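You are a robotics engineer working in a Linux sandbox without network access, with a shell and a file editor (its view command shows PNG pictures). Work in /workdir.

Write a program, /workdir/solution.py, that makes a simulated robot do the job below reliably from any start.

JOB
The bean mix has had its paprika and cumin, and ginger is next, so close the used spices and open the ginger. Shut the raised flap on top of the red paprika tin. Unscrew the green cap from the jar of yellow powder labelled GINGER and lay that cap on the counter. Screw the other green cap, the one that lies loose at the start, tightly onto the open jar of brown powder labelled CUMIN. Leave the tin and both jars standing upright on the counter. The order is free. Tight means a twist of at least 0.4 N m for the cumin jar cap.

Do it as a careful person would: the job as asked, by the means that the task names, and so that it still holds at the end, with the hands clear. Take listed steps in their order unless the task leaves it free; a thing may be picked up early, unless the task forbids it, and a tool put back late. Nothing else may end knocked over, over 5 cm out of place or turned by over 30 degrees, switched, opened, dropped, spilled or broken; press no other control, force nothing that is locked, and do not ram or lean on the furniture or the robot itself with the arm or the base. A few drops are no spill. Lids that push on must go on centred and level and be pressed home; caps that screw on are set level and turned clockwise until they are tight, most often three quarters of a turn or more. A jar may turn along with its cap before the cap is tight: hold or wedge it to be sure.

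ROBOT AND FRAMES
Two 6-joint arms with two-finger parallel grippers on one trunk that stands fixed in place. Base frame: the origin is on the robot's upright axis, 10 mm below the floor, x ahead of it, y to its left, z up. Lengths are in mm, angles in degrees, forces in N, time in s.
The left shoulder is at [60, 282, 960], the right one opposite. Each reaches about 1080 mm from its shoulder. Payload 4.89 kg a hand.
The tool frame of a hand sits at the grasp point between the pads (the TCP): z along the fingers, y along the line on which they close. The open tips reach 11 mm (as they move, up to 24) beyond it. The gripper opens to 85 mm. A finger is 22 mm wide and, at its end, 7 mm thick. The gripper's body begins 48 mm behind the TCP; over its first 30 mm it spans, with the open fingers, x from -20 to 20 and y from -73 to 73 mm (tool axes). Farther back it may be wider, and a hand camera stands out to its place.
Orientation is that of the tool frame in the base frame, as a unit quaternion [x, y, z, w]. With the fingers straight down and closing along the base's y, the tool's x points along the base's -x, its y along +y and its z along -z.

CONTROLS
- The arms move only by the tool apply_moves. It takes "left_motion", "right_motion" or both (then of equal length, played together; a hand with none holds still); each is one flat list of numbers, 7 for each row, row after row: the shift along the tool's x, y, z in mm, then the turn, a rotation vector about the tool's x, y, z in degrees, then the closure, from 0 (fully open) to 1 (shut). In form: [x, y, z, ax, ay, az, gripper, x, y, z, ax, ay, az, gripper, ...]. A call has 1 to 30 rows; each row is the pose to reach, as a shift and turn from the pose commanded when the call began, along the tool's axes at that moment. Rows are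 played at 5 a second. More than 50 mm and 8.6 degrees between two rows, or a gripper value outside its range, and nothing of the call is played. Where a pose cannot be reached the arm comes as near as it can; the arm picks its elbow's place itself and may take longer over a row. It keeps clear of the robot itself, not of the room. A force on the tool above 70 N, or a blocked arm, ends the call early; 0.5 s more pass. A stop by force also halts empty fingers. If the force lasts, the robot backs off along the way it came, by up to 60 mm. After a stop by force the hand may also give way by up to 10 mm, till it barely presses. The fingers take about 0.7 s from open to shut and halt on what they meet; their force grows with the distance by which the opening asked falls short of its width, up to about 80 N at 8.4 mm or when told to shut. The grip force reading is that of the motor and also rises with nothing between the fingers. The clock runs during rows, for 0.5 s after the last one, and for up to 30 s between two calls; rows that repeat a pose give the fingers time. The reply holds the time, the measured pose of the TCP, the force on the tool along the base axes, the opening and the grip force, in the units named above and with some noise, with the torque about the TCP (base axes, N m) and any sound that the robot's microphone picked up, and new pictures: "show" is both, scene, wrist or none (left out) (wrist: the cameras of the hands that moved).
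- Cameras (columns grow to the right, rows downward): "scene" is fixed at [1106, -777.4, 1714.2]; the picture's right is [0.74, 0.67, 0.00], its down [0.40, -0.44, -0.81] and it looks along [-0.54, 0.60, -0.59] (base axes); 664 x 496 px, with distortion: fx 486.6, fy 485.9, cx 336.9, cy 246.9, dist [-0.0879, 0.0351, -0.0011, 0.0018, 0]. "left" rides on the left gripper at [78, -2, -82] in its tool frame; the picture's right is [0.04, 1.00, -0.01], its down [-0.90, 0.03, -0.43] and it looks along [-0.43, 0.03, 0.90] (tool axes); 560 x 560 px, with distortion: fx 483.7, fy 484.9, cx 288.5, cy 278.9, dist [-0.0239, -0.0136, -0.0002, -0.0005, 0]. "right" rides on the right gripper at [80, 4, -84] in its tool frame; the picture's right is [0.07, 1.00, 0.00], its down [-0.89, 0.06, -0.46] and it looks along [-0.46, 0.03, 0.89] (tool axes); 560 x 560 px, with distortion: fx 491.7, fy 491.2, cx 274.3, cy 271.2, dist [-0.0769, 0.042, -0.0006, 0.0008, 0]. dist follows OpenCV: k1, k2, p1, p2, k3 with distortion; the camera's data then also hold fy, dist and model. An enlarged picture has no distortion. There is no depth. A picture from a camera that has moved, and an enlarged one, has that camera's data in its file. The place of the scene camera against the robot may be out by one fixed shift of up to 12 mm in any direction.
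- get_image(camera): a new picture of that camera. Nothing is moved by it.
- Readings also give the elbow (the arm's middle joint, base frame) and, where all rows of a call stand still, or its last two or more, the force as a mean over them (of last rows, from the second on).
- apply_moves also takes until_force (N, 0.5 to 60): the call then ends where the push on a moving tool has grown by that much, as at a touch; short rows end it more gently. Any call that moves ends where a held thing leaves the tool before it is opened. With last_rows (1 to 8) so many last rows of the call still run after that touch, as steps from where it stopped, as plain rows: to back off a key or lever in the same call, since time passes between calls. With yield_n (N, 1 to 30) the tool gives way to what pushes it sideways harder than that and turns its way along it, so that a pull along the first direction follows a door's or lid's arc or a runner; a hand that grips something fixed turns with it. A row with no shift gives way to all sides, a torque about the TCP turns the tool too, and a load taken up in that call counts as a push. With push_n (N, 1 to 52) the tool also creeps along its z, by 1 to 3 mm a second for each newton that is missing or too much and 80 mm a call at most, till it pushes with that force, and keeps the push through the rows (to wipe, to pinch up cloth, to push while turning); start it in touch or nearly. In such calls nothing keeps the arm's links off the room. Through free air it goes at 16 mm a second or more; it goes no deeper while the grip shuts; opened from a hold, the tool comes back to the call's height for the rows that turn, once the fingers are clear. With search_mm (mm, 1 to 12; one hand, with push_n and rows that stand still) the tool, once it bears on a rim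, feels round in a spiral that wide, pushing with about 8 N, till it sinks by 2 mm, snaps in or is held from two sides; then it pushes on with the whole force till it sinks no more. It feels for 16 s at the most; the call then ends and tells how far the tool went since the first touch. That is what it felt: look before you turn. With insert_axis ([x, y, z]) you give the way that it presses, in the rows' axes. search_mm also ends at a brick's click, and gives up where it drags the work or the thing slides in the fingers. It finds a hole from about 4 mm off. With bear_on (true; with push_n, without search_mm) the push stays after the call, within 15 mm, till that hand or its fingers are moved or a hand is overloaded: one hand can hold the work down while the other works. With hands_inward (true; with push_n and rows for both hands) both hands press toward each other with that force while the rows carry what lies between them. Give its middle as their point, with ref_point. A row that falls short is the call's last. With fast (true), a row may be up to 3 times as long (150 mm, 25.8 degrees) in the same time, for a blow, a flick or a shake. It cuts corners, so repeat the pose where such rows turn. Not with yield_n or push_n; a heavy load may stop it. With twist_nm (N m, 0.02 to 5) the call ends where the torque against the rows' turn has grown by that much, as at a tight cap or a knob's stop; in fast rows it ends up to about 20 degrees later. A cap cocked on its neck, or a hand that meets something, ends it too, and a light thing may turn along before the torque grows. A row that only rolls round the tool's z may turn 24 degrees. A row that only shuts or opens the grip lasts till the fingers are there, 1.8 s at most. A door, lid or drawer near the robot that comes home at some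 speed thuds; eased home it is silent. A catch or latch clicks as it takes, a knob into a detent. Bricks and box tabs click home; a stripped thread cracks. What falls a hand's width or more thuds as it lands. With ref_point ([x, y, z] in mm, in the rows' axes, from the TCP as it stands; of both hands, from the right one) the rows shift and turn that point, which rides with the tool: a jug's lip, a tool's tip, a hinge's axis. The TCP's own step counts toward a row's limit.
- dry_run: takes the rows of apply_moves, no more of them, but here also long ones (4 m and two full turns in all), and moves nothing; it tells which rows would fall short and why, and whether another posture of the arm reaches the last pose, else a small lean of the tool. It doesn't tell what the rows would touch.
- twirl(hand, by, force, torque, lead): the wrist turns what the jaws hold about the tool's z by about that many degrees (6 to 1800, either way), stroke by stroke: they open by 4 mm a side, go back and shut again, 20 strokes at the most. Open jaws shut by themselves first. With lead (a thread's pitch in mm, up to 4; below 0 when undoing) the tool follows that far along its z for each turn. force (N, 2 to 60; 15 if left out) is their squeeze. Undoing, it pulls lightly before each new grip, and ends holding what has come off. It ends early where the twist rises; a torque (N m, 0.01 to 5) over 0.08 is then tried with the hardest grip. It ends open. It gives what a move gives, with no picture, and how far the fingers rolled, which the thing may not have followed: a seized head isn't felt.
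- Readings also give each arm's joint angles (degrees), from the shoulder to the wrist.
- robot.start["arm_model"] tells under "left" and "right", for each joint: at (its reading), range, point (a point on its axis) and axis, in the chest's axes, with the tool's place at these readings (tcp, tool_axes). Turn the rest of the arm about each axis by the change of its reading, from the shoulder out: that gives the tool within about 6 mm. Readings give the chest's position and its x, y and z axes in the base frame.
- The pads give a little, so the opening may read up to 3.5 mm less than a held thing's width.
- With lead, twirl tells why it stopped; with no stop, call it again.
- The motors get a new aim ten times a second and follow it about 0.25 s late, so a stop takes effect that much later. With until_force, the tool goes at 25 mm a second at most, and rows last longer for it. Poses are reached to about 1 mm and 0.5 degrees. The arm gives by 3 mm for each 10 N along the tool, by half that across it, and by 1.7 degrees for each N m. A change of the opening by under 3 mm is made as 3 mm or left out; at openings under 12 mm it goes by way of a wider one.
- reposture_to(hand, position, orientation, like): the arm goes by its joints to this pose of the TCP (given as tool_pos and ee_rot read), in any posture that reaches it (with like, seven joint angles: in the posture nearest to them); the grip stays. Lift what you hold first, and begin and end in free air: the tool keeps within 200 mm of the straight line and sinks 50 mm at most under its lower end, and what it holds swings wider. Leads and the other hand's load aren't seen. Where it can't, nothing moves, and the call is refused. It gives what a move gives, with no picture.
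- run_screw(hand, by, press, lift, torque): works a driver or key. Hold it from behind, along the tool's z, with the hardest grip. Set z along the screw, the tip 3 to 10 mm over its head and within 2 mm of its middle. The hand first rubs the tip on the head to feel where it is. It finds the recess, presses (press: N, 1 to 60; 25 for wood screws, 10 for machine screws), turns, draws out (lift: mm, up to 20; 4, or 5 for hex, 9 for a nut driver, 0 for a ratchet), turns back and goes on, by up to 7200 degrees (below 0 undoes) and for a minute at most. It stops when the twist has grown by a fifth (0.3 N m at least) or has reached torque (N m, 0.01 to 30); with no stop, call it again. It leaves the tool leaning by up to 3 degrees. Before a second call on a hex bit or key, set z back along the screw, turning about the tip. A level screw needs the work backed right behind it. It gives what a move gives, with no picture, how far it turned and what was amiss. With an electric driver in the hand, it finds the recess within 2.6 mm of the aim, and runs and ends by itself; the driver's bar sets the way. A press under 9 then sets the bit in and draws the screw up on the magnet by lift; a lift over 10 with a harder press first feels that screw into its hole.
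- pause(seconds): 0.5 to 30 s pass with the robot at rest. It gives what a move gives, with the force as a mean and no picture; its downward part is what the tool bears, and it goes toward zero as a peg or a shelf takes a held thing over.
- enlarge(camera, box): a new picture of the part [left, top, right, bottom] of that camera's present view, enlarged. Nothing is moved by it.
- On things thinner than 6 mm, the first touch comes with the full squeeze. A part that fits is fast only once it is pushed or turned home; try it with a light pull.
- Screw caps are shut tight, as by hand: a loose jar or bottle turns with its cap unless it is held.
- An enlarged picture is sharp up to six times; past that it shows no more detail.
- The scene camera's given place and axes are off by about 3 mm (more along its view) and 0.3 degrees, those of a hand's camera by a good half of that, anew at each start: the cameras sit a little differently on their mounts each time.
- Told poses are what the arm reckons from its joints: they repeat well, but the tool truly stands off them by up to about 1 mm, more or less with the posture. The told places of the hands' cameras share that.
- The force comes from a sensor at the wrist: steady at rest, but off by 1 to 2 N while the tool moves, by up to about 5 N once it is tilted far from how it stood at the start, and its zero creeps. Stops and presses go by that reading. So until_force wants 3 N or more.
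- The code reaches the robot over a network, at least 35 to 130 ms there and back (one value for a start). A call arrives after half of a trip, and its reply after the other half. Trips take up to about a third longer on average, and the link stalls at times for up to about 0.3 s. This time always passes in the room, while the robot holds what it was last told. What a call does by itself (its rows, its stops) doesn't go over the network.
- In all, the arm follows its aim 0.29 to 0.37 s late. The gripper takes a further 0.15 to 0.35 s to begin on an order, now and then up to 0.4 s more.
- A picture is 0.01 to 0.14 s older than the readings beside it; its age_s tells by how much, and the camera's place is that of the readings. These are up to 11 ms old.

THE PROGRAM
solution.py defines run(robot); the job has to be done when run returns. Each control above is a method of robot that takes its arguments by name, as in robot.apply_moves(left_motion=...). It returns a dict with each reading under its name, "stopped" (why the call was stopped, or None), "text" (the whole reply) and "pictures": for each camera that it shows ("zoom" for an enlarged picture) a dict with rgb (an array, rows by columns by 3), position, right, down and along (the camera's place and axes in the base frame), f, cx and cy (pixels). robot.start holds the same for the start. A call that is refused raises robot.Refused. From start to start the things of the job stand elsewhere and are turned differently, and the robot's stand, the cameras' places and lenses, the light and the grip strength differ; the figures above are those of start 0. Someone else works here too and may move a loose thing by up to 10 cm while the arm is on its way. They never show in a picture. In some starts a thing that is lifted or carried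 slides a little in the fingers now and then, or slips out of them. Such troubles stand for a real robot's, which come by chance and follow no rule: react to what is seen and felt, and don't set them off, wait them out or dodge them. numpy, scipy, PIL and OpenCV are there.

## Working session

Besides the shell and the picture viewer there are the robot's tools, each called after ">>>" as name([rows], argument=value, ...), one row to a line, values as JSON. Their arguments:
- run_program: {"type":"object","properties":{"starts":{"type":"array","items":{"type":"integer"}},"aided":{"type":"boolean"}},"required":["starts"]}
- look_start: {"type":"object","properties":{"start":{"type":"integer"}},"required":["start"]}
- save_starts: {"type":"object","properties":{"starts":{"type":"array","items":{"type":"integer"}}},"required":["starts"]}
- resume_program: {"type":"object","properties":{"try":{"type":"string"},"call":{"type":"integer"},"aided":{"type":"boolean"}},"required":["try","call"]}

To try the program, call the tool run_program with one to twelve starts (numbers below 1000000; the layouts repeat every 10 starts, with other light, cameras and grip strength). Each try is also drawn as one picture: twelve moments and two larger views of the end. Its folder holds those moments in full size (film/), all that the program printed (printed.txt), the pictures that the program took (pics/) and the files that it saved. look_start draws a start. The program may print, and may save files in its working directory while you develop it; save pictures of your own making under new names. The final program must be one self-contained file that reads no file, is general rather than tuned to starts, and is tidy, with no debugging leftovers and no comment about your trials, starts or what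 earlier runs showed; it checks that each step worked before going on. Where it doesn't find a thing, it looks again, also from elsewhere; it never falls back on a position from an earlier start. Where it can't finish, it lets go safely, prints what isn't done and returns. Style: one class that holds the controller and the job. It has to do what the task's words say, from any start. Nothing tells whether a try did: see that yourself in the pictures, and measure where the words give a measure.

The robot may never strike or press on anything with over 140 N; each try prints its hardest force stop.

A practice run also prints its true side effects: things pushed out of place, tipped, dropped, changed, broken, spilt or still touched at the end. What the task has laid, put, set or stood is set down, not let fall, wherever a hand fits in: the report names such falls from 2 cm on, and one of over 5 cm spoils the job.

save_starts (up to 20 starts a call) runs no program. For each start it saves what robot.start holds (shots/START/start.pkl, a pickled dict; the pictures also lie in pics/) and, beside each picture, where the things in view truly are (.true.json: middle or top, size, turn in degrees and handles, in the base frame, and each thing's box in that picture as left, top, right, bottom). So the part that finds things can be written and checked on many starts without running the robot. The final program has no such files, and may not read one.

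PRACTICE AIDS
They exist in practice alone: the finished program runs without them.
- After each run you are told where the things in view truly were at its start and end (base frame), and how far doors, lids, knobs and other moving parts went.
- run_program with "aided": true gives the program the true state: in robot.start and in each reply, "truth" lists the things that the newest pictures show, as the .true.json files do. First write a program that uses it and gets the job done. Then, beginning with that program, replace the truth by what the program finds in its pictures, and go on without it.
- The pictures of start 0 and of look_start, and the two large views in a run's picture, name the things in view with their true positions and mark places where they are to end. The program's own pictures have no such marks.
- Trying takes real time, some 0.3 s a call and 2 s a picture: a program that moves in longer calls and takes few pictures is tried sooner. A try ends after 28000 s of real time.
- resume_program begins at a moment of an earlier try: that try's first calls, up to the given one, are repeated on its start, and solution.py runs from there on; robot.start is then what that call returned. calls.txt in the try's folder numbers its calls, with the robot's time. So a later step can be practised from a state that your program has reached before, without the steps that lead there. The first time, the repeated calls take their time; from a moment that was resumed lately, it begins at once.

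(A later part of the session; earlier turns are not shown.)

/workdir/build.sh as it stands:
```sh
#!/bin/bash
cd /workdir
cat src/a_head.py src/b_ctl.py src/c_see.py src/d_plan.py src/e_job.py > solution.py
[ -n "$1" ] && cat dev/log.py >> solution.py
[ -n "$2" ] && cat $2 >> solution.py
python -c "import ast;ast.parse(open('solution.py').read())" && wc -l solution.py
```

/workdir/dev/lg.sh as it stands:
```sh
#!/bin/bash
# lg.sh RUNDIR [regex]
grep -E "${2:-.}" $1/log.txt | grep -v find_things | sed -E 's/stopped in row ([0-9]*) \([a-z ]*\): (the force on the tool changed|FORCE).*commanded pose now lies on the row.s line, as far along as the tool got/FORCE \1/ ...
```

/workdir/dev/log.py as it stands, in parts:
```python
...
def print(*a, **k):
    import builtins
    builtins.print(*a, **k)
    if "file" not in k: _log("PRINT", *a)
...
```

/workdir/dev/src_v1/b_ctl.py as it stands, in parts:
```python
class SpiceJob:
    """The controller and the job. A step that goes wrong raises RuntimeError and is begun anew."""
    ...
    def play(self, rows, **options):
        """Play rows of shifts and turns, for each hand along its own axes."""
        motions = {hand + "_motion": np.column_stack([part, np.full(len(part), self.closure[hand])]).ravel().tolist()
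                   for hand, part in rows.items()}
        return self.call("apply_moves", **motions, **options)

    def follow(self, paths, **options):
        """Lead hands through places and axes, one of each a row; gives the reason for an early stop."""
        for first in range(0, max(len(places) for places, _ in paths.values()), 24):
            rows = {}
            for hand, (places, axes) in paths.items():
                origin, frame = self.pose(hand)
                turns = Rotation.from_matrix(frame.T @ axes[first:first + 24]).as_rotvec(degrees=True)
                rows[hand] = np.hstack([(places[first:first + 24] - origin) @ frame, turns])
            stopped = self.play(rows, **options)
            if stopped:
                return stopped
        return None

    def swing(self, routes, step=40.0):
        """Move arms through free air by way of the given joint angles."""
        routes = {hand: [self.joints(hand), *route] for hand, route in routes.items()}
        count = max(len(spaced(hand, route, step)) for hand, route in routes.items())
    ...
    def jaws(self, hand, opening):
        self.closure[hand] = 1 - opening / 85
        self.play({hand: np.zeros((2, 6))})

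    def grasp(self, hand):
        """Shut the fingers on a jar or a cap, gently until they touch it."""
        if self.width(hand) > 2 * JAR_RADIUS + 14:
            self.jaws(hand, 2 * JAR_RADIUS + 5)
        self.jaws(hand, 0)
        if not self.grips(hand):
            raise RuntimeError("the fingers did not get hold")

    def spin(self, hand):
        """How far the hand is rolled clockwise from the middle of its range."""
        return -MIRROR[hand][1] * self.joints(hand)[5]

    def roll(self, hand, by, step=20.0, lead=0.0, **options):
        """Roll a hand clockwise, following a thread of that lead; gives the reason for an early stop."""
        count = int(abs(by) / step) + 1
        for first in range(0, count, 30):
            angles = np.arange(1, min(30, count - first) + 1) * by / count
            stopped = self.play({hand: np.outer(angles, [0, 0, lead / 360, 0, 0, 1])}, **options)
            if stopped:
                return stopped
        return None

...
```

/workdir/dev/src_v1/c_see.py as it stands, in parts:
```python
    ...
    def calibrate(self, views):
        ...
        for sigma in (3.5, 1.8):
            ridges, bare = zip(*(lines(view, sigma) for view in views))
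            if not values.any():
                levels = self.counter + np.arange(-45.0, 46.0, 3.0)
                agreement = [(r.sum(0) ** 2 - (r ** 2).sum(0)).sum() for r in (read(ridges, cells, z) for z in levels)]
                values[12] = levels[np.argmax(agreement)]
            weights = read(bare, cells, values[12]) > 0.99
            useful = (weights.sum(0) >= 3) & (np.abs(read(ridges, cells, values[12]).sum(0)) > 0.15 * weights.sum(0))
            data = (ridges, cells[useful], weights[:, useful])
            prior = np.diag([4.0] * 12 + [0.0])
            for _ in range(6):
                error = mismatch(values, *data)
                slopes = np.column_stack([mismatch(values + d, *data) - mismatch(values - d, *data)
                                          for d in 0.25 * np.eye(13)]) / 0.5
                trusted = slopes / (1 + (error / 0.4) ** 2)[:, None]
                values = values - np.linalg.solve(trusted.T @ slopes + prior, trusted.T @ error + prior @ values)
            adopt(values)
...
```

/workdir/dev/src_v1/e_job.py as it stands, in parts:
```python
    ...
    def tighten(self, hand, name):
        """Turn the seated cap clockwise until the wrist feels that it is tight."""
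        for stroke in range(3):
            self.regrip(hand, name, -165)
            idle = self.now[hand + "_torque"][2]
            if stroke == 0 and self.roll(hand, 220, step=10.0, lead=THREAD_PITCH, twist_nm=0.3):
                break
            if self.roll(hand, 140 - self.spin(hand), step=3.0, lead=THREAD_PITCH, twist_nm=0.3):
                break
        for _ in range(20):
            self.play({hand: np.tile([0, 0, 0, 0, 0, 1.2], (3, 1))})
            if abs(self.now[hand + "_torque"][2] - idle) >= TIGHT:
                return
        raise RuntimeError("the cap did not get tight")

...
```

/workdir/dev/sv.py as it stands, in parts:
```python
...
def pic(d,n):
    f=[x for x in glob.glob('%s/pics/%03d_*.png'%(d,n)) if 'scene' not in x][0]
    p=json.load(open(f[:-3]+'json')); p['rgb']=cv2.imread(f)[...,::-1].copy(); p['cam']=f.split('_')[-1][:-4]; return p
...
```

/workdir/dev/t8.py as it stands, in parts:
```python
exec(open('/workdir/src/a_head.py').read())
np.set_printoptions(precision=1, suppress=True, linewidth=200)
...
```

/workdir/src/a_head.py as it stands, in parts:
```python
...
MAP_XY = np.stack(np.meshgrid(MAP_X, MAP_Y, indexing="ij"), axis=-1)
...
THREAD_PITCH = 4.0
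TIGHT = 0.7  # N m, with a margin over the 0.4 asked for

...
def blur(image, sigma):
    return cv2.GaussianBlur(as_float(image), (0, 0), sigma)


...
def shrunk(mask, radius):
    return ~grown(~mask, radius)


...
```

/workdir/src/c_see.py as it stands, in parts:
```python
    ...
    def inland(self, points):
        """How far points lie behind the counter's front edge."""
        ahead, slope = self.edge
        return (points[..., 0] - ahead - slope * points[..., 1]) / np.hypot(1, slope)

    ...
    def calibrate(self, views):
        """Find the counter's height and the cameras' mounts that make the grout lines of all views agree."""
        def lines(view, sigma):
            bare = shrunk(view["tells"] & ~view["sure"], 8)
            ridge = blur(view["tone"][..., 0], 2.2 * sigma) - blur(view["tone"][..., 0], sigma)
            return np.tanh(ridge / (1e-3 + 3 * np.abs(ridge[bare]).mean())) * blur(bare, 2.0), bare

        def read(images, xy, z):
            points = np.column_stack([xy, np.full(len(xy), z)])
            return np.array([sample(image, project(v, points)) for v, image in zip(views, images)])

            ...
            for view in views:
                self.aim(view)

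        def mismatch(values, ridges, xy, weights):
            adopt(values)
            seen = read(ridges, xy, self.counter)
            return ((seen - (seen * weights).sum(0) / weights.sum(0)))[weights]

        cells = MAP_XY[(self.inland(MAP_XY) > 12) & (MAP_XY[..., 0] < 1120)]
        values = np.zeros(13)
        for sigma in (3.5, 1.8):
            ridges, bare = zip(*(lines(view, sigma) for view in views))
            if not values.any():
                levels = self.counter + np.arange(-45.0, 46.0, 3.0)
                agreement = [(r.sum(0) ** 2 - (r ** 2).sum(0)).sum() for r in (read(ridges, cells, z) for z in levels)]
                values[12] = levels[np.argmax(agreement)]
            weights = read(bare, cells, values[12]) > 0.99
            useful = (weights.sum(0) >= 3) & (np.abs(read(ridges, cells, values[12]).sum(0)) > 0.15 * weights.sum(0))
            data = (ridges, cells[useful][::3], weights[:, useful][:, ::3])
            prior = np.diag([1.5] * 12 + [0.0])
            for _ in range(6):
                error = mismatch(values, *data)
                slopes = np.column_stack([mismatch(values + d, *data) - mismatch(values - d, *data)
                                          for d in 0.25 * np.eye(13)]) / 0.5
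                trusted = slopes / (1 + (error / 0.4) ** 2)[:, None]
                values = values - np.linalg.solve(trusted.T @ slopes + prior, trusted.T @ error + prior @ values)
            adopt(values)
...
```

```bash
cd /workdir && python - <<'EOF'
def sub(f,a,b):
    s=open(f).read(); assert s.count(a)==1,(f,s.count(a),a); open(f,'w').write(s.replace(a,b))
sub('dev/sv.py',"""    f=[x for x in glob.glob('%s/pics/%03d_*.png'%(d,n)) if 'scene' not in x][0]""","""    im=[int(c[0]) for c in map(str.split,open(d+'/calls.txt')) if c[-1]=='get_image']
    f=sorted(glob.glob(d+'/pics/*.png'),key=lambda x:int(x.split('/')[-1].split('_')[0]))[3+im.index(n)]""")
sub('src/c_see.py','''        cells = MAP_XY[(self.inland(MAP_XY) > 12) & (MAP_XY[..., 0] < 1120)]
''','''        cells = MAP_XY[(self.inland(MAP_XY) > 12) & (MAP_XY[..., 0] < 1120)][::3]
''')
sub('src/c_see.py','cells[useful][::3], weights[:, useful][:, ::3])','cells[useful], weights[:, useful])')
sub('src/c_see.py','return np.tanh(ridge / (1e-3 + 3 * np.abs(ridge[bare]).mean())) * blur(bare, 2.0), bare','return np.tanh(ridge / (1e-3 + 3 * np.abs(ridge[bare]).mean())) * blur(bare, 2.0)')
sub('src/c_see.py','''        def lines(view, sigma):
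            bare = shrunk(view["tells"] & ~view["sure"], 8)
''','''        def lines(view, bare, sigma):
''')
sub('src/c_see.py','''        values = np.zeros(13)
        for sigma in (3.5, 1.8):
            ridges, bare = zip(*(lines(view, sigma) for view in views))
''','''        bare = [shrunk(view["tells"] & ~view["sure"], 8) for view in views]
        values, ridges = np.zeros(13), [None] * len(views)
        for sigma in (3.5, 1.8):
            for k, view in enumerate(views):
                ridges[k] = lines(view, bare[k], sigma)
''')
EOF
python dev/t9.py 2>&1| head -8; (python dev/sv.py runs/010_start3[0137] > /tmp/a.txt &  python dev/sv.py runs/011_start* > /tmp/b.txt; wait; cat /tmp/a.txt /tmp/b.txt)
```

```text
base 94
look           0.6s now 41 peak 62 rss 158 maxrss 165
edge           0.2s now 41 peak 46 rss 159 maxrss 165
outl           0.5s now 59 peak 72 rss 172 maxrss 177
cal            3.4s now 59 peak 106 rss 197 maxrss 210
things         4.6s now 60 peak 78 rss 198 maxrss 210
clutter        1.6s now 71 peak 94 rss 221 maxrss 221
{'tin': (array([ 860.3, -205.3,  994.4]), 50), 'cap': (array([801.7, 234.8, 924.3]), 230), 'ginger': (array([ 748.8,   74. , 1012.7]), 298), 'cumin': (array([ 901.4,  215.8, 1009.2]), 216)} 908.5378437984332
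010_start30/map033 dz 0.6/0.6 dif 0.3 gic .82 gis .27 cuc .08 cus .89 cac .86 tit .95 | tin .81/.28/.25 sif .90/.27/.24 cap .90/.49/.00 cap .84/.48/.00
010_start30/map088 dz 0.1/0.1 dif 0.2 gic .78 gis .24 cuc .09 cus .88 cac .86 tit .98 | tin .93/.32/.02 sif .92/.27/.26 cap .90/.47/.00 cap .82/.47/.00
010_start30/map140 dz 0.4/0.3 dif 0.2 gic .85 gis .26 cuc .09 cus .79 cac .82 tit .98 | tin .93/.32/.01 cap .87/.51/.00 cap .85/.45/.00 sif .92/.37/.29
010_start30/map223 dz 0.6/0.7 dif 0.8 gic .81 gis .24 cuc .91 cus .12 cac .14 tit .98 | tin .92/.33/.01 cap .94/.52/.00 cap .82/.47/.00
010_start30/map267 dz 0.0/0.1 dif 0.3 gic .80 gis .20 cuc .92 cus .14 cac .15 tit .98 | tin .92/.33/.01 cap .97/.54/.00 cap .81/.47/.00
010_start30/map311 dz -0.1/-0.1 dif 0.2 gic .84 gis .24 cuc .93 cus .10 cac .14 tit .98 | tin .93/.32/.02 cap .96/.53/.00 cap .86/.50/.00
010_start30/map393 dz 0.2/0.2 dif 1.1 gic .07 gis .81 cuc .92 cus .13 cac .82 tit .98 | tin .91/.33/.01 cap .95/.52/.00 cap .83/.43/.00 sif .91/.29/.26
010_start31/map033 dz 2.3/2.2 dif 0.4 gic .92 gis .14 cuc .02 cus .91 cac .95 tit .89 | cap .99/.53/.00 cap .99/.54/.00 sif .93/.30/.22 tin .79/.26/.23
010_start31/map089 dz 1.4/1.4 dif 0.2 gic .92 gis .15 cuc .00 cus .90 cac .95 tit .98 | tin .95/.33/.02 cap .99/.53/.00 cap .98/.53/.00 sif .92/.29/.20
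010_start31/map172 dz 2.3/2.2 dif 0.1 gic .93 gis .15 cuc .94 cus .10 cac .20 tit .98 | tin .92/.31/.02 cap .99/.54/.00 cap .98/.53/.00
010_start31/map255 dz 2.4/2.5 dif 0.3 gic .01 gis .88 cuc .92 cus .09 cac .94 tit .98 | tin .94/.32/.02 cap .99/.50/.00 cap .97/.55/.00 sif .93/.30/.20
010_start33/map033 dz -1.1/-1.0 dif 0.7 gic .94 gis .07 cuc .00 cus .87 cac .95 tit .95 | tin .77/.23/.19 cap .99/.51/.00 cap .98/.53/.00 sif .91/.31/.24
010_start33/map088 dz -1.2/-1.2 dif 1.1 gic .94 gis .07 cuc .02 cus .88 cac .95 tit .98 | tin .91/.29/.01 cap .98/.50/.00 cap .97/.52/.00 sif .90/.29/.23
010_start33/map153 dz -1.3/-1.2 dif 0.1 gic .93 gis .06 cuc .03 cus .88 cac .94 tit .98 | tin .91/.29/.01 cap .97/.49/.00 cap .96/.51/.00 sif .92/.29/.23
010_start33/map237 dz -1.4/-1.3 dif 0.3 gic .94 gis .06 cuc .94 cus .11 cac .12 tit .98 | tin .92/.29/.01 cap .98/.53/.00 cap .98/.54/.00
010_start33/map323 dz -1.0/-0.9 dif 0.5 gic .00 gis .85 cuc .94 cus .15 cac .94 tit .98 | tin .93/.29/.01 cap .98/.51/.00 cap .98/.53/.00 sif .93/.29/.20
010_start37/map033 dz 0.4/0.5 dif 0.3 gic .94 gis .38 cuc .00 cus .88 cac .95 tit .90 | cap .99/.52/.00 cap .98/.57/.00 tin .79/.29/.20 sif .90/.28/.20
010_start37/map089 dz 0.6/0.4 dif 0.2 gic .93 gis .29 cuc .00 cus .88 cac .95 tit .98 | tin .95/.37/.02 cap .99/.51/.00 cap .98/.56/.00 sif .87/.25/.21
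010_start37/map139 dz -0.3/-0.5 dif 0.2 gic .93 gis .34 cuc .02 cus .78 cac .96 tit .98 | tin .96/.38/.02 cap .98/.51/.00 cap .97/.55/.00 sif .91/.34/.26
010_start37/map223 dz -0.4/-0.4 dif 0.3 gic .93 gis .34 cuc .76 cus .07 cac .14 tit .98 | tin .96/.37/.02 cap .98/.57/.00 cap 1.00/.57/.00
010_start37/map309 dz 0.0/0.0 dif 0.4 gic .01 gis .87 cuc .79 cus .06 cac .97 tit .98 | tin .94/.36/.02 cap .99/.56/.00 sif .93/.29/.22 cap .99/.56/.00
011_start34/map033 dz -2.0/-2.0 dif 0.1 gic .95 gis .16 cuc .07 cus .84 cac .82 tit .93 | cap .97/.54/.00 tin .88/.29/.24 sif .91/.28/.23 cap .85/.43/.00
011_start34/map086 dz -2.1/-2.2 dif 0.2 gic .94 gis .21 cuc .04 cus .84 cac .82 tit .98 | tin .98/.33/.02 cap .97/.54/.00 sif .91/.26/.21 cap .85/.43/.00
011_start34/map176 dz -2.0/-2.1 dif 0.4 gic .95 gis .17 cuc .93 cus .12 cac .17 tit .98 | tin .97/.33/.02 cap .98/.54/.00 cap .98/.55/.00
011_start34/map262 dz -1.9/-2.0 dif 0.2 gic .06 gis .88 cuc .93 cus .18 cac .94 tit .98 | tin .98/.35/.02 cap .97/.51/.00 cap .98/.55/.00 sif .94/.29/.22
011_start41/map033 dz -0.3/-0.3 dif 0.4 gic .92 gis .13 cuc .00 cus .90 cac .95 tit .71 | cap .98/.50/.00 cap .98/.55/.00 sif .92/.29/.24 tin .76/.26/.24
011_start41/map088 dz -1.3/-1.3 dif 0.5 gic .94 gis .10 cuc .00 cus .88 cac .95 tit .83 | cap .98/.49/.00 cap .98/.54/.00 sif .91/.28/.22 tin .94/.32/.02
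011_start41/map172 dz -1.3/-1.3 dif 0.1 gic .91 gis .13 cuc .92 cus .21 cac .21 tit .81 | cap .97/.53/.00 cap .97/.54/.00 tin .93/.32/.02
011_start41/map254 dz -0.9/-0.8 dif 0.2 gic .01 gis .86 cuc .89 cus .18 cac .96 tit .82 | cap .99/.54/.00 cap .94/.52/.00 sif .93/.30/.21 tin .94/.33/.02
011_start42/map033 dz -4.4/-4.4 dif 0.2 gic .89 gis .52 cuc .00 cus .78 cac .91 tit .90 | cap .97/.50/.00 tin .81/.27/.17 cap .95/.54/.00 sif .86/.25/.22
011_start42/map089 dz -4.3/-4.3 dif 0.2 gic .90 gis .52 cuc .00 cus .77 cac .91 tit .98 | tin .94/.31/.02 cap .97/.49/.00 cap .95/.55/.00 sif .85/.23/.19
011_start42/map179 dz -4.6/-5.0 dif 0.4 gic .91 gis .52 cuc .93 cus .03 cac .13 tit .98 | tin .93/.33/.02 cap .97/.52/.00 cap .94/.52/.00
011_start42/map260 dz -4.3/-4.4 dif 0.2 gic .06 gis .80 cuc .92 cus .05 cac .91 tit .98 | tin .94/.32/.02 cap .96/.52/.00 cap .93/.48/.00 sif .90/.30/.23
011_start47/map033 dz -0.4/-0.5 dif 0.2 gic .94 gis .22 cuc .00 cus .78 cac .95 tit .88 | cap .99/.56/.00 cap .99/.57/.00 tin .78/.30/.18 sif .80/.24/.21
011_start47/map089 dz -0.4/-0.5 dif 0.3 gic .94 gis .26 cuc .00 cus .80 cac .95 tit .98 | tin .95/.37/.02 cap .99/.55/.00 cap .99/.56/.00 sif .81/.24/.20
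011_start47/map139 dz -0.5/-0.3 dif 0.3 gic .94 gis .20 cuc .02 cus .89 cac .95 tit .98 | tin .96/.37/.02 cap 1.00/.56/.00 cap .99/.57/.00 sif .93/.37/.26
011_start47/map223 dz -0.7/-0.5 dif 0.3 gic .94 gis .26 cuc .95 cus .14 cac .13 tit .98 | tin .95/.36/.02 cap 1.00/.61/.00 cap .99/.57/.00
011_start47/map308 dz -0.6/-0.6 dif 0.7 gic .00 gis .87 cuc .95 cus .13 cac .95 tit .98 | tin .95/.37/.01 cap .98/.54/.00 cap .99/.60/.00 sif .92/.32/.25
011_start48/map033 dz -0.3/-0.3 dif 0.2 gic .94 gis .17 cuc .07 cus .84 cac .86 tit .93 | cap .97/.55/.00 tin .81/.28/.18 cap .87/.47/.00 sif .90/.30/.20
011_start48/map089 dz -0.4/-0.5 dif 0.1 gic .94 gis .18 cuc .05 cus .85 cac .84 tit .98 | tin .93/.34/.02 cap .97/.54/.00 sif .91/.30/.20 cap .87/.45/.00
011_start48/map173 dz -0.2/-0.3 dif 0.2 gic .93 gis .15 cuc .95 cus .09 cac .30 tit .98 | tin .92/.32/.02 cap .99/.57/.00 cap .96/.53/.00
011_start48/map253 dz -0.5/-0.5 dif 0.2 gic .08 gis .90 cuc .94 cus .11 cac .96 tit .98 | tin .94/.34/.02 cap 1.00/.54/.00 cap .99/.57/.00 sif .91/.36/.23
```

View /workdir/dev/z.png

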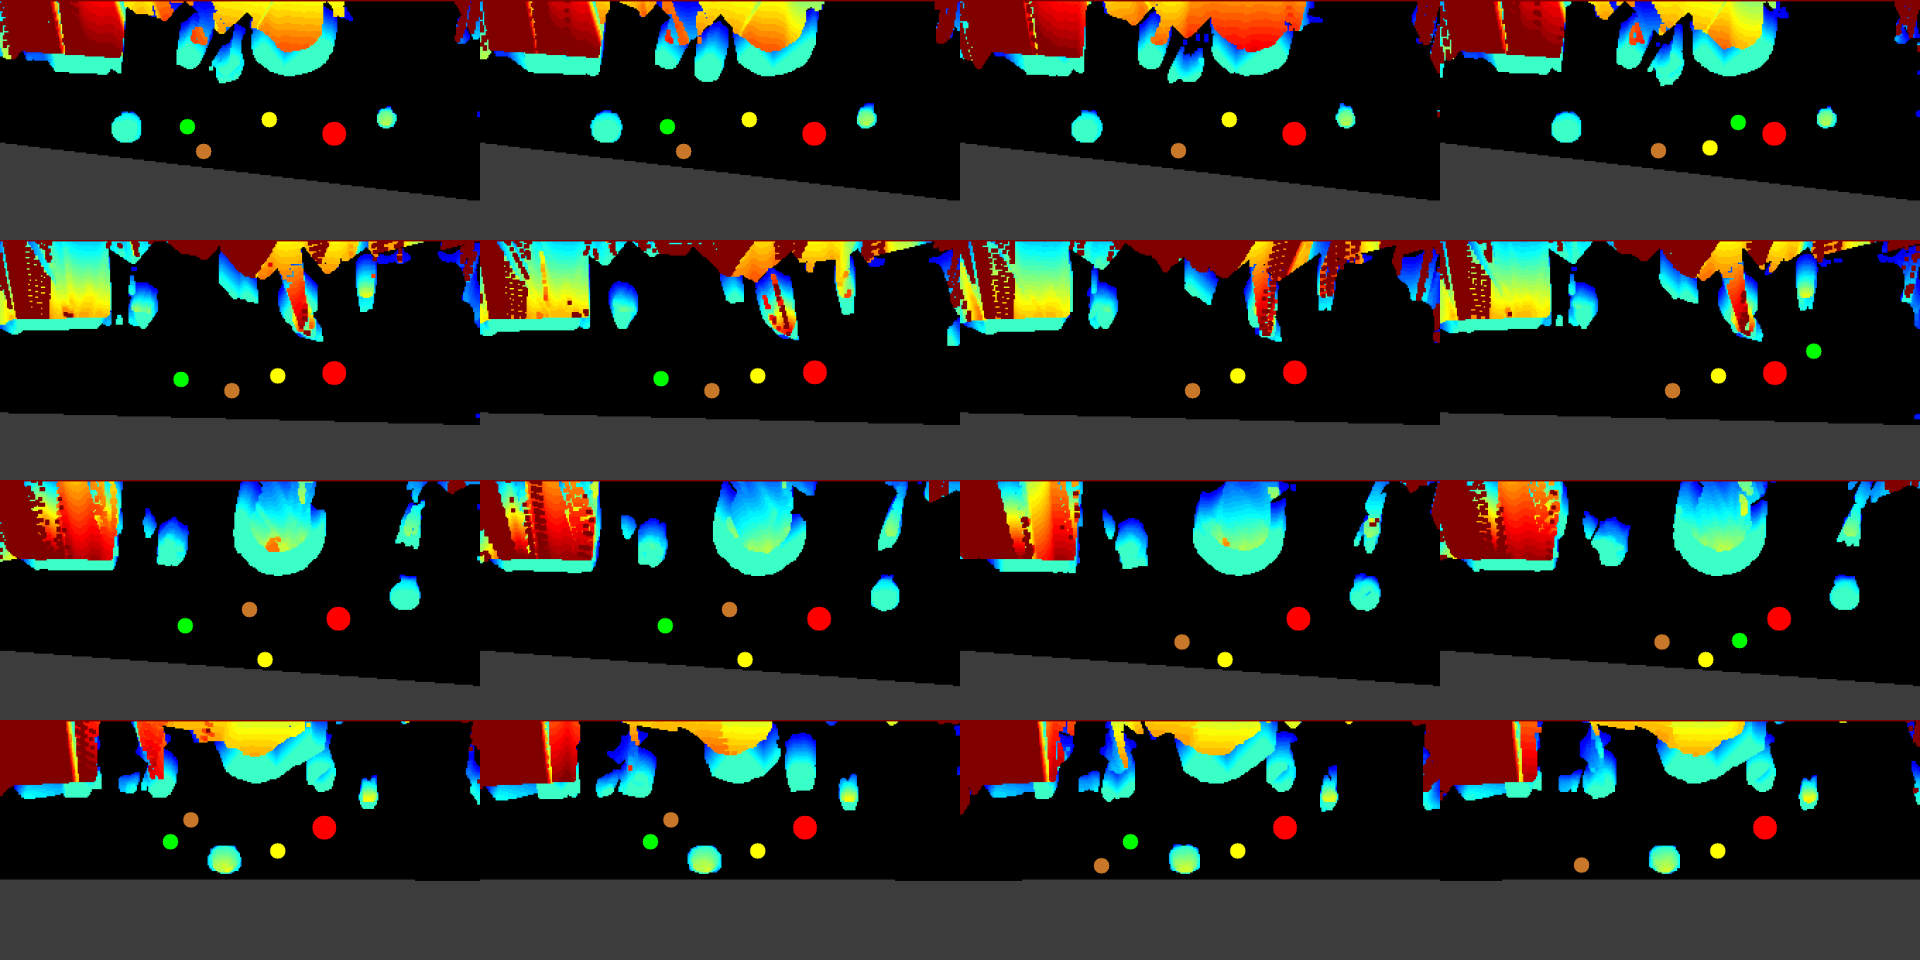

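```bash
cd /workdir; for s in 34 41 42 47 48; do echo == $s; dev/lg.sh runs/011_start$s "pick_cap/touch|pick_cap/back|seat_cap|tighten/roll|tighten [lr]|hold_jar/touch|lay_cap/(touch|glide)|out of reach" 130; done
```

```text
== 34
 97  170.3 hold_jar/touch_down r [802.7 53.3 958.1] F [2.0 1.5 -2.6] Tz 0.14 w 45.1 q6 -7.0 FORCE 10
114  197.6 pick_cap/touch_down l [874.5 147.1 927.5] F [0.7 -0.6 0.8] Tz 0.01 w 62.4 q6 9.4 FORCE 7
118  204.4 pick_cap/back_off/glide l [875.0 146.1 979.5] F [1.2 0.1 0.0] Tz -0.01 w 45.9 q6 9.4 
120  209.1 seat_cap/glide l [809.0 57.9 1041.8] F [1.2 -0.6 -0.4] Tz -0.01 w 45.9 q6 16.8 
121  213.0 seat_cap/touch_down l [808.2 58.1 1025.5] F [0.8 0.1 1.1] Tz 0.0 w 45.9 q6 16.8 FORCE 17
126  224.9 tighten/roll l [808.4 58.3 1023.1] F [0.9 -0.1 0.2] Tz 0.01 w 46.4 q6 -54.8 
127  229.3 tighten/roll l [808.9 58.1 1022.6] F [0.6 -0.5 -0.2] Tz 0.12 w 46.4 q6 -105.8 TWIST 20
128  230.6 tighten l [809.0 57.8 1022.8] F [0.1 -0.5 0.3] Tz 0.38 w 46.4 q6 -106.5 
129  231.9 tighten l [809.1 57.7 1022.8] F [0.4 -1.0 0.0] Tz 0.67 w 46.4 q6 -107.2 
130  233.2 tighten l [808.9 57.8 1022.8] F [1.4 -1.2 0.3] Tz 0.92 w 46.4 q6 -107.8 
187  338.9 hold_jar/touch_down l [810.8 -87.1 958.3] F [3.2 5.8 0.6] Tz -0.87 w 44.8 q6 4.8 FORCE 10
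218  404.1 lay_cap/glide r [887.5 -167.8 939.7] F [0.4 0.0 0.1] Tz -0.03 w 45.9 q6 93.9 
219  406.6 lay_cap/touch_down r [887.7 -167.7 932.4] F [0.2 0.0 0.4] Tz -0.02 w 45.9 q6 93.9 FORCE 10
== 41
110  199.5 pick_cap/touch_down l [840.5 165.2 912.4] F [-0.6 -1.2 1.2] Tz 0.03 w 62.3 q6 -1.3 FORCE 7
114  205.8 pick_cap/back_off/glide l [840.6 164.4 965.2] F [-0.8 -0.5 -0.2] Tz 0.0 w 45.9 q6 -1.3 
116  211.0 seat_cap/glide l [809.4 19.1 1026.1] F [-0.5 -0.2 0.5] Tz 0.02 w 45.9 q6 3.9 
117  214.6 seat_cap/touch_down l [809.3 19.0 1010.6] F [-1.4 -0.6 0.2] Tz 0.01 w 45.6 q6 3.9 FORCE 15
122  227.3 tighten/roll l [809.9 18.9 1008.1] F [1.6 -1.0 0.9] Tz 0.05 w 46.5 q6 -55.1 
123  232.6 tighten/roll l [809.7 18.1 1007.4] F [-0.2 -1.1 -0.2] Tz 0.18 w 46.5 q6 -106.2 TWIST 20
124  234.0 tighten l [809.6 18.0 1007.4] F [-0.9 -0.6 -0.2] Tz 0.4 w 46.5 q6 -106.7 
125  235.4 tighten l [809.6 17.9 1007.4] F [-0.8 -1.0 0.3] Tz 0.64 w 46.5 q6 -107.2 
126  236.8 tighten l [809.6 17.9 1007.4] F [-1.2 -1.4 -0.2] Tz 0.99 w 46.5 q6 -108.0 
209  399.3 lay_cap/glide r [922.0 -383.1 925.1] F [0.7 -0.4 -0.4] Tz 0.01 w 45.9 q6 101.2 
210  401.7 lay_cap/touch_down r [922.1 -383.3 919.3] F [0.2 -0.6 0.3] Tz -0.01 w 45.9 q6 101.2 FORCE 9
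== 42
101  184.1 hold_jar/touch_down r [771.1 47.2 950.1] F [2.1 1.2 1.7] Tz -0.17 w 45.1 q6 4.1 FORCE 9
118  210.4 pick_cap/touch_down l [822.2 153.1 921.1] F [-0.2 0.0 0.6] Tz 0.02 w 62.5 q6 29.6 FORCE 5
122  216.7 pick_cap/back_off/glide l [822.5 153.1 972.5] F [-0.8 0.1 -1.1] Tz 0.0 w 46.4 q6 30.0 
124  221.1 seat_cap/glide l [776.8 50.0 1034.4] F [0.0 0.6 -1.0] Tz 0.01 w 46.4 q6 33.1 
125  224.7 seat_cap/touch_down l [776.9 49.4 1018.9] F [2.1 -0.4 -1.2] Tz 0.01 w 46.4 q6 33.1 FORCE 15
130  236.5 tighten/roll l [776.8 49.1 1016.5] F [1.7 -1.3 -0.6] Tz 0.0 w 46.4 q6 -55.7 
131  240.9 tighten/roll l [776.6 47.9 1016.1] F [-0.9 0.2 -0.5] Tz 0.14 w 46.4 q6 -106.2 TWIST 20
132  242.2 tighten l [776.7 48.0 1016.1] F [-0.7 0.1 -0.6] Tz 0.37 w 46.4 q6 -106.8 
133  243.4 tighten l [776.7 47.9 1016.1] F [-0.5 0.3 -0.5] Tz 0.66 w 46.4 q6 -107.5 
134  244.7 tighten l [776.7 47.8 1016.1] F [-0.6 -0.4 -0.8] Tz 0.95 w 46.4 q6 -108.2 
216  402.0 lay_cap/glide r [780.5 -172.8 930.6] F [-0.2 0.0 0.7] Tz 0.0 w 46.0 q6 111.9 
217  404.2 lay_cap/touch_down r [780.9 -172.7 925.1] F [0.1 0.3 1.2] Tz -0.01 w 46.0 q6 111.9 FORCE 8
== 47
 99  181.3 hold_jar/touch_down l [820.1 278.3 968.4] F [0.0 0.3 1.5] Tz 0.03 w 45.1 q6 152.6 FORCE 10
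161  292.9 pick_cap/touch_down l [891.5 192.9 916.8] F [1.3 -0.2 1.1] Tz -0.01 w 62.4 q6 -3.6 FORCE 8
165  299.2 pick_cap/back_off/glide l [891.1 192.9 967.7] F [1.0 -0.7 -0.2] Tz -0.01 w 45.6 q6 -3.6 
167  303.7 seat_cap/glide l [824.6 275.5 1031.3] F [1.0 -0.1 -0.2] Tz 0.01 w 45.6 q6 0.7 
168  307.7 seat_cap/touch_down l [823.7 275.5 1014.3] F [0.5 -0.3 0.6] Tz -0.01 w 45.6 q6 0.7 FORCE 17
173  320.7 tighten/roll l [825.1 275.6 1012.4] F [1.0 -3.4 2.0] Tz 0.0 w 46.4 q6 -55.0 
174  325.1 tighten/roll l [825.0 275.4 1012.1] F [1.6 -1.8 0.3] Tz 0.15 w 46.4 q6 -105.9 TWIST 20
175  326.5 tighten l [824.9 275.2 1012.1] F [0.4 -1.1 0.3] Tz 0.4 w 46.4 q6 -106.5 
176  327.9 tighten l [824.8 275.0 1012.1] F [0.2 -1.0 0.2] Tz 0.68 w 46.4 q6 -107.1 
177  329.3 tighten l [824.7 274.9 1012.1] F [0.4 -1.3 0.1] Tz 0.94 w 46.4 q6 -107.7 
234  433.9 hold_jar/touch_down l [828.5 -119.9 947.6] F [-1.9 0.5 0.7] Tz -0.02 w 45.1 q6 4.8 FORCE 10
265  501.7 lay_cap/glide r [856.3 -344.7 929.2] F [-0.1 0.4 0.8] Tz 0.02 w 46.4 q6 64.0 
266  504.1 lay_cap/touch_down r [856.1 -344.8 923.4] F [-0.4 0.0 1.2] Tz 0.03 w 46.4 q6 64.0 FORCE 9
== 48
112  201.0 pick_cap/touch_down l [877.4 182.7 915.5] F [1.0 0.0 2.0] Tz -0.01 w 62.4 q6 97.1 head pan tilt: [0.8 38.7] | FORCE 7
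116  208.3 pick_cap/back_off/glide l [877.1 183.4 967.6] F [0.0 -0.4 -0.6] Tz -0.02 w 45.9 q6 96.7 head pan tilt: [0.8 38.7]
118  212.9 seat_cap/glide l [804.7 109.8 1030.4] F [-0.4 0.7 0.1] Tz 0.01 w 45.9 q6 88.3 head pan tilt: [0.8 38.7]
119  216.8 seat_cap/touch_down l [805.0 109.7 1014.2] F [1.1 1.2 0.6] Tz 0.01 w 45.9 q6 88.3 head pan tilt: [0.8 38.7] | FORCE 17
124  228.8 tighten/roll l [805.1 110.0 1012.2] F [-1.7 0.7 4.3] Tz 0.0 w 45.9 q6 -55.0 head pan tilt: [0.8 38.7]
125  234.1 tighten/roll l [805.4 109.6 1011.6] F [0.9 0.9 0.8] Tz 0.07 w 45.9 q6 -106.0 head pan tilt: [0.8 38.7] | TWIST 20
126  235.4 tighten l [805.4 109.6 1011.6] F [0.4 0.9 0.9] Tz 0.32 w 45.9 q6 -106.5 head pan tilt: [0.8 38.7]
127  236.8 tighten l [805.5 109.5 1011.6] F [0.2 0.0 0.8] Tz 0.6 w 45.9 q6 -107.1 head pan tilt: [0.8 38.7]
128  238.2 tighten l [805.5 109.5 1011.6] F [0.2 0.6 0.4] Tz 0.9 w 45.9 q6 -107.8 head pan tilt: [0.8 38.7]
208  395.4 lay_cap/glide r [819.6 -273.7 928.1] F [-0.2 0.4 0.4] Tz 0.01 w 45.9 q6 -149.2 head pan tilt: [0.8 38.7]
209  397.5 lay_cap/touch_down r [819.1 -273.6 923.2] F [0.2 0.4 0.5] Tz 0.0 w 45.9 q6 -149.2 head pan tilt: [0.8 38.7] | FORCE 8
```

```bash
cd /workdir && cat > dev/x1.py <<'EOF'

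def run(robot):
    j = SpiceJob(robot); j.closure = {"left": 1.0, "right": 1.0}
    j.jaws("left", 57)
    for op in (46, 57, 62):
        for d in (0, 4, 8, 12, 16, 22):
            rows = [[0, 0, d, 0, 0, -a, 1 - op / 85] for a in range(0, 180, 10)]
            r = robot.dry_run(left_motion=np.ravel(rows).tolist())
            print(op, d, r["text"][:130].replace("\n", " "))
    j.grasp("left"); T = []
    for k in range(16):
        j.play({"left": np.tile([0, 0, 0, 0, 0, -0.4], (3, 1))}); T.append((j.now["left_torque"][2], j.now["left_joint angles"][6]))
    print(T)
EOF
./build.sh dev dev/x1.py
```

```text
1283 solution.py
```

>>> resume_program(try="runs/011_start41", call=125)

```text
start 41: the program ran to its end; ended at 263 s after 36 calls; force stops 0; side effects: cumin jar is still touched; cumin jar/cap is still touched; picture: runs/012_start41/film.png
truly, at the start (base frame, mm): paprika tin sift flap middle [857.0, -268.0, 996.0], turned to 91.6 degrees (shut 0.0, open 105.0); ginger jar middle [852.0, -110.0, 945.0], turned 2.0 degrees; cumin jar middle [809.0, 21.0, 945.0], turned -175.0 degrees; paprika tin pour flap middle [875.0, -281.0, 981.0], turned to -0.0 degrees (shut 0.0, open 105.0); ginger jar cap middle [852.0, -110.0, 991.0], turned 2.0 degrees; paprika tin middle [860.0, -270.0, 937.0], turned -36.0 degrees
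truly, at the end (base frame, mm): paprika tin sift flap middle [845.0, -259.0, 981.0], turned to -0.0 degrees (shut 0.0, open 105.0); ginger jar middle [852.0, -110.0, 945.0], turned 2.0 degrees; cumin jar middle [810.0, 19.0, 945.0], turned -175.0 degrees; cumin jar cap middle [810.0, 19.0, 991.0], turned -1.0 degrees; ginger jar cap middle [852.0, -110.0, 991.0], turned 2.0 degrees; top drawer middle [972.0, -110.0, 772.0], slid to 0.0 (shut 0.0, open 475.0); olive oil bottle middle [997.0, -183.0, 1038.0], turned -19.0 degrees; paprika tin middle [860.0, -270.0, 937.0], turned -36.0 degrees; paprika tin pour flap middle [875.0, -281.0, 981.0], turned to -0.0 degrees (shut 0.0, open 105.0); lid middle [997.0, -183.0, 1176.0], turned -19.0 degrees; measuring cup middle [1089.0, 283.0, 920.0], turned 19.0 degrees; second drawer middle [972.0, -110.0, 629.0], slid to 0.0 (shut 0.0, open 475.0); glass mixing bowl middle [1203.0, -51.0, 946.0], turned -81.0 degrees
truly, parts that move: paprika tin sift flap turns from 0 (shut) to 105 (open) degrees: 91.6 at the start, -0 to 96.3 on the way, -0 at the end; paprika tin pour flap turns from 0 (shut) to 105 (open) degrees: -0 at the start, -0 to -0 on the way, -0 at the end; top drawer slides from 0 (shut) to 475 (open) mm: 0 at the start, 0 to 0 on the way, 0 at the end; second drawer slides from 0 (shut) to 475 (open) mm: 0 at the start, 0 to 0 on the way, 0 at the end; pantry cupboard drawer slides from 0 (shut) to 475 (open) mm: 0 at the start, 0 to 0 on the way, 0 at the end
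46 0 every row is in reach
46 4 every row is in reach
46 8 every row is in reach
46 12 every row is in reach
46 16 every row is in reach
46 22 every row is in reach
57 0 every row is in reach
57 4 every row is in reach
57 8 every row is in reach
57 12 every row is in reach
57 16 every row is in reach
57 22 every row is in reach
62 0 every row is in reach
62 4 every row is in reach
62 8 every row is in reach
62 12 every row is in reach
62 16 every row is in reach
62 22 every row is in reach
[(-0.17, -108.1), (-0.13, -108.1), (-0.19, -107.8), (-0.18, -107.1), (-0.18, -107.0), (-0.18, -106.3), (-0.19, -106.1), (-0.18, -105.8), (-0.18, -105.2), (-0.19, -105.0), (-0.18, -104.3), (-0.18, -104.2), (-0.19, -103.8), (-0.19, -103.5), (-0.18, -102.8), (-0.18, -102.6)]
```

```bash
cd /workdir && cat > dev/x1.py <<'EOF'

def run(robot):
    j = SpiceJob(robot); j.closure = {"left": 1.0, "right": 1.0}
    def st(a, n=3):
        j.play({"left": np.tile([0, 0, 0, 0, 0, a], (n, 1))}); return (j.now["left_torque"][2], j.now["left_joint angles"][6])
    for goal in (0.95, 0.3, 0.5, 1.4):
        T = [st(0.5)]
        while T[-1][0] < goal and len(T) < 40: T.append(st(0.6 if T[-1][0] > 0.08 or T[-1][1] < -103.5 else 2.5))
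        print(goal, "up", " ".join("%.2f@%.1f" % t for t in T[-9:]), j.heard)
        j.jaws("left", 57); j.grasp("left")
        T = [st(-0.5) for k in range(4)] + [st(-2.5) for k in range(8)]
        print(goal, "down", " ".join("%.2f@%.1f" % t for t in T))
EOF
./build.sh dev dev/x1.py
```

```text
1282 solution.py
```

>>> resume_program(try="runs/011_start41", call=125)

```text
start 41: the program ran to its end; ended at 478 s after 173 calls; force stops 0; side effects: cumin jar is still touched; cumin jar/cap is still touched; picture: runs/013_start41/film.png
truly, at the start (base frame, mm): paprika tin sift flap middle [857.0, -268.0, 996.0], turned to 91.6 degrees (shut 0.0, open 105.0); ginger jar middle [852.0, -110.0, 945.0], turned 2.0 degrees; cumin jar middle [809.0, 21.0, 945.0], turned -175.0 degrees; paprika tin pour flap middle [875.0, -281.0, 981.0], turned to -0.0 degrees (shut 0.0, open 105.0); ginger jar cap middle [852.0, -110.0, 991.0], turned 2.0 degrees; paprika tin middle [860.0, -270.0, 937.0], turned -36.0 degrees
truly, at the end (base frame, mm): paprika tin sift flap middle [845.0, -259.0, 981.0], turned to -0.0 degrees (shut 0.0, open 105.0); ginger jar middle [852.0, -110.0, 945.0], turned 2.0 degrees; cumin jar middle [810.0, 18.0, 945.0], turned -175.0 degrees; cumin jar cap middle [810.0, 19.0, 991.0], turned 15.0 degrees; ginger jar cap middle [852.0, -110.0, 991.0], turned 2.0 degrees; top drawer middle [972.0, -110.0, 772.0], slid to 0.0 (shut 0.0, open 475.0); olive oil bottle middle [997.0, -183.0, 1038.0], turned -19.0 degrees; paprika tin middle [860.0, -270.0, 937.0], turned -36.0 degrees; paprika tin pour flap middle [875.0, -281.0, 981.0], turned to -0.0 degrees (shut 0.0, open 105.0); lid middle [997.0, -183.0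, 1176.0], turned -19.0 degrees; measuring cup middle [1089.0, 283.0, 920.0], turned 19.0 degrees; second drawer middle [972.0, -110.0, 629.0], slid to 0.0 (shut 0.0, open 475.0); glass mixing bowl middle [1203.0, -51.0, 946.0], turned -81.0 degrees
truly, parts that move: paprika tin sift flap turns from 0 (shut) to 105 (open) degrees: 91.6 at the start, -0 to 91.6 on the way, -0 at the end; paprika tin pour flap turns from 0 (shut) to 105 (open) degrees: -0 at the start, -0 to -0 on the way, -0 at the end; top drawer slides from 0 (shut) to 475 (open) mm: 0 at the start, 0 to 0 on the way, 0 at the end; second drawer slides from 0 (shut) to 475 (open) mm: 0 at the start, 0 to 0 on the way, 0 at the end
0.95 up 0.77@-107.5 0.94@-107.9 1.07@-108.2 
0.95 down -0.10@-109.9 -0.16@-109.7 -0.19@-109.1 -0.21@-108.4 -0.18@-106.2 -0.19@-103.5 -0.20@-101.1 -0.14@-98.6 -0.13@-96.0 -0.10@-93.5 -0.07@-91.0 -0.07@-88.5
0.3 up 0.22@-106.5 0.22@-107.1 0.22@-107.8 0.21@-108.4 0.22@-108.6 0.20@-109.3 0.21@-109.9 0.21@-110.6 0.33@-111.0 
0.3 down -0.12@-111.2 -0.18@-111.0 -0.21@-110.3 -0.20@-110.3 -0.18@-107.4 -0.19@-104.9 -0.18@-102.7 -0.15@-99.8 -0.14@-97.5 -0.09@-94.9 -0.11@-92.6 -0.10@-90.0
0.5 up 0.20@-109.0 0.20@-109.6 0.20@-110.3 0.19@-110.9 0.20@-111.6 0.25@-112.2 0.39@-112.5 0.47@-112.7 0.64@-113.1 
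0.5 down -0.15@-113.8 -0.20@-113.6 -0.18@-112.9 -0.18@-112.9 -0.20@-110.0 -0.18@-107.8 -0.17@-105.0 -0.15@-102.7 -0.13@-100.2 -0.12@-97.6 -0.08@-95.2 -0.10@-92.6
1.4 up 0.20@-112.9 0.19@-113.5 0.21@-114.2 0.26@-114.7 0.40@-115.1 0.48@-115.2 0.64@-115.6 0.78@-116.0 0.95@-116.3 
1.4 down 0.01@-117.8 -0.19@-117.4 -0.21@-116.7 -0.19@-116.6 -0.18@-113.8 -0.19@-111.5 -0.17@-108.9 -0.16@-106.4 -0.13@-104.1 -0.12@-101.3 -0.08@-98.8 -0.09@-96.5
```

```bash
cd /workdir; dev/lg.sh runs/011_start41 "unscrew" 120 | head -6; cat > dev/x1.py <<'EOF'

def run(robot):
    j = SpiceJob(robot); j.closure = {"left": 1.0, "right": 1.0}
    def st(a, n=3):
        j.play({"right": np.tile([0, 0, 0, 0, 0, a], (n, 1))}); return (j.now["right_torque"][2], j.now["right_joint angles"][6])
    j.grasp("right")
    T = [st(0.5)]
    while T[-1][0] < 0.5 and len(T) < 14: T.append(st(0.7))
    print("up", " ".join("%.2f@%.1f" % t for t in T), j.heard)
    T = [st(-0.7) for k in range(6)] + [st(-3) for k in range(10)]
    print("down", " ".join("%.2f@%.1f" % t for t in T))
EOF
./build.sh dev dev/x1.py
```

```text
190  350.3 unscrew/reach_in/glide r [851.9 -110.4 1008.2] F [0.9 -0.2 -0.5] Tz 0.01 w 62.0 q6 120.2 
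191  351.6 unscrew/regrip/jaws r [851.9 -110.5 1008.3] F [0.2 -0.6 -0.4] Tz 0.0 w 57.4 q6 120.1 
192  352.8 unscrew/regrip/roll r [851.8 -110.5 1008.3] F [-0.2 -0.3 -0.6] Tz -0.01 w 57.4 q6 159.8 
193  353.8 unscrew/regrip/glide r [851.7 -111.5 1008.1] F [0.1 -0.1 0.3] Tz -0.02 w 57.4 q6 159.9 
194  356.3 unscrew/regrip/grasp/jaws r [851.6 -111.4 1008.2] F [0.8 -0.7 0.2] Tz 0.0 w 45.9 q6 159.8 
195  358.6 unscrew/roll r [851.6 -111.5 1008.6] F [1.8 0.0 0.4] Tz -0.03 w 45.9 q6 130.0 
1281 solution.py
```

>>> resume_program(try="runs/011_start41", call=193)

```text
start 41: the program ran to its end; ended at 384 s after 21 calls; force stops 0; side effects: ginger jar is still touched; ginger jar/cap is still touched; picture: runs/014_start41/film.png
truly, at the start (base frame, mm): paprika tin sift flap middle [857.0, -268.0, 996.0], turned to 91.6 degrees (shut 0.0, open 105.0); ginger jar middle [852.0, -110.0, 945.0], turned 2.0 degrees; cumin jar middle [809.0, 21.0, 945.0], turned -175.0 degrees; paprika tin pour flap middle [875.0, -281.0, 981.0], turned to -0.0 degrees (shut 0.0, open 105.0); ginger jar cap middle [852.0, -110.0, 991.0], turned 2.0 degrees; paprika tin middle [860.0, -270.0, 937.0], turned -36.0 degrees
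truly, at the end (base frame, mm): paprika tin sift flap middle [845.0, -259.0, 981.0], turned to -0.0 degrees (shut 0.0, open 105.0); ginger jar middle [852.0, -111.0, 945.0], turned 1.0 degrees; cumin jar middle [810.0, 18.0, 945.0], turned -176.0 degrees; ginger jar cap middle [852.0, -111.0, 991.0], turned 33.0 degrees; cumin jar cap middle [810.0, 18.0, 991.0], turned -7.0 degrees; paprika tin middle [860.0, -270.0, 937.0], turned -36.0 degrees; olive oil bottle middle [997.0, -183.0, 1038.0], turned -19.0 degrees; paprika tin pour flap middle [875.0, -281.0, 981.0], turned to -0.0 degrees (shut 0.0, open 105.0); top drawer middle [972.0, -110.0, 772.0], slid to 0.0 (shut 0.0, open 475.0); lid middle [997.0, -183.0, 1176.0], turned -19.0 degrees; second drawer middle [972.0, -110.0, 629.0], slid to 0.0 (shut 0.0, open 475.0); glass mixing bowl middle [1203.0, -51.0, 946.0], turned -81.0 degrees; measuring cup middle [1089.0, 283.0, 920.0], turned 19.0 degrees
truly, parts that move: paprika tin sift flap turns from 0 (shut) to 105 (open) degrees: 91.6 at the start, -0 to 91.6 on the way, -0 at the end; paprika tin pour flap turns from 0 (shut) to 105 (open) degrees: -0 at the start, -0 to -0 on the way, -0 at the end; top drawer slides from 0 (shut) to 475 (open) mm: 0 at the start, 0 to 0 on the way, 0 at the end; second drawer slides from 0 (shut) to 475 (open) mm: 0 at the start, 0 to 0 on the way, 0 at the end
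up 0.16@160.1 0.32@160.6 0.46@160.9 0.63@161.3 
down 0.48@160.9 0.35@160.7 0.18@160.3 -0.01@159.8 -0.17@159.4 -0.16@158.6 -0.15@155.7 -0.15@152.5 -0.14@149.5 -0.08@146.6 -0.10@143.6 -0.09@140.6 -0.02@137.6 -0.03@134.5 -0.01@131.5 -0.02@128.3
```

```bash
cd /workdir; cat > dev/ed.py <<'EOF'
A,B,C,D,E=('/workdir/src/'+n+'.py' for n in ('a_head','b_ctl','c_see','d_plan','e_job'))
def sub(f,a,b):
    s=open(f).read(); assert s.count(a)==1,(f,s.count(a),a); open(f,'w').write(s.replace(a,b))
def between(f,a,b,new):
    s=open(f).read(); i=s.index(a); k=s.index(b,i) if b else len(s); open(f,'w').write(s[:i]+new+s[k:])
EOF
python - <<'EOF'
exec(open('dev/ed.py').read())
sub(A,'TIGHT = 0.7 ','TIGHT = 0.65 ')
sub(E,'''        for _ in range(20):
            self.play({hand: np.tile([0, 0, 0, 0, 0, 1.2], (3, 1))})''','''        for _ in range(30):
            self.play({hand: np.tile([0, 0, 0, 0, 0, 0.8], (3, 1))})''')
sub(B,'''        count = int(abs(by) / step) + 1
        for first''','''        count, goal = int(abs(by) / step) + 1, self.spin(hand) + by
        for first''')
sub(B,'''            if stopped:
                return stopped
        return None

    def travel''','''            if stopped:
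                return stopped
        if abs(self.spin(hand) - goal) > 6:
            raise RuntimeError("the hand has no room to turn")
        return None

    def travel''')
EOF
./build.sh dev
```

```text
1272 solution.py
```

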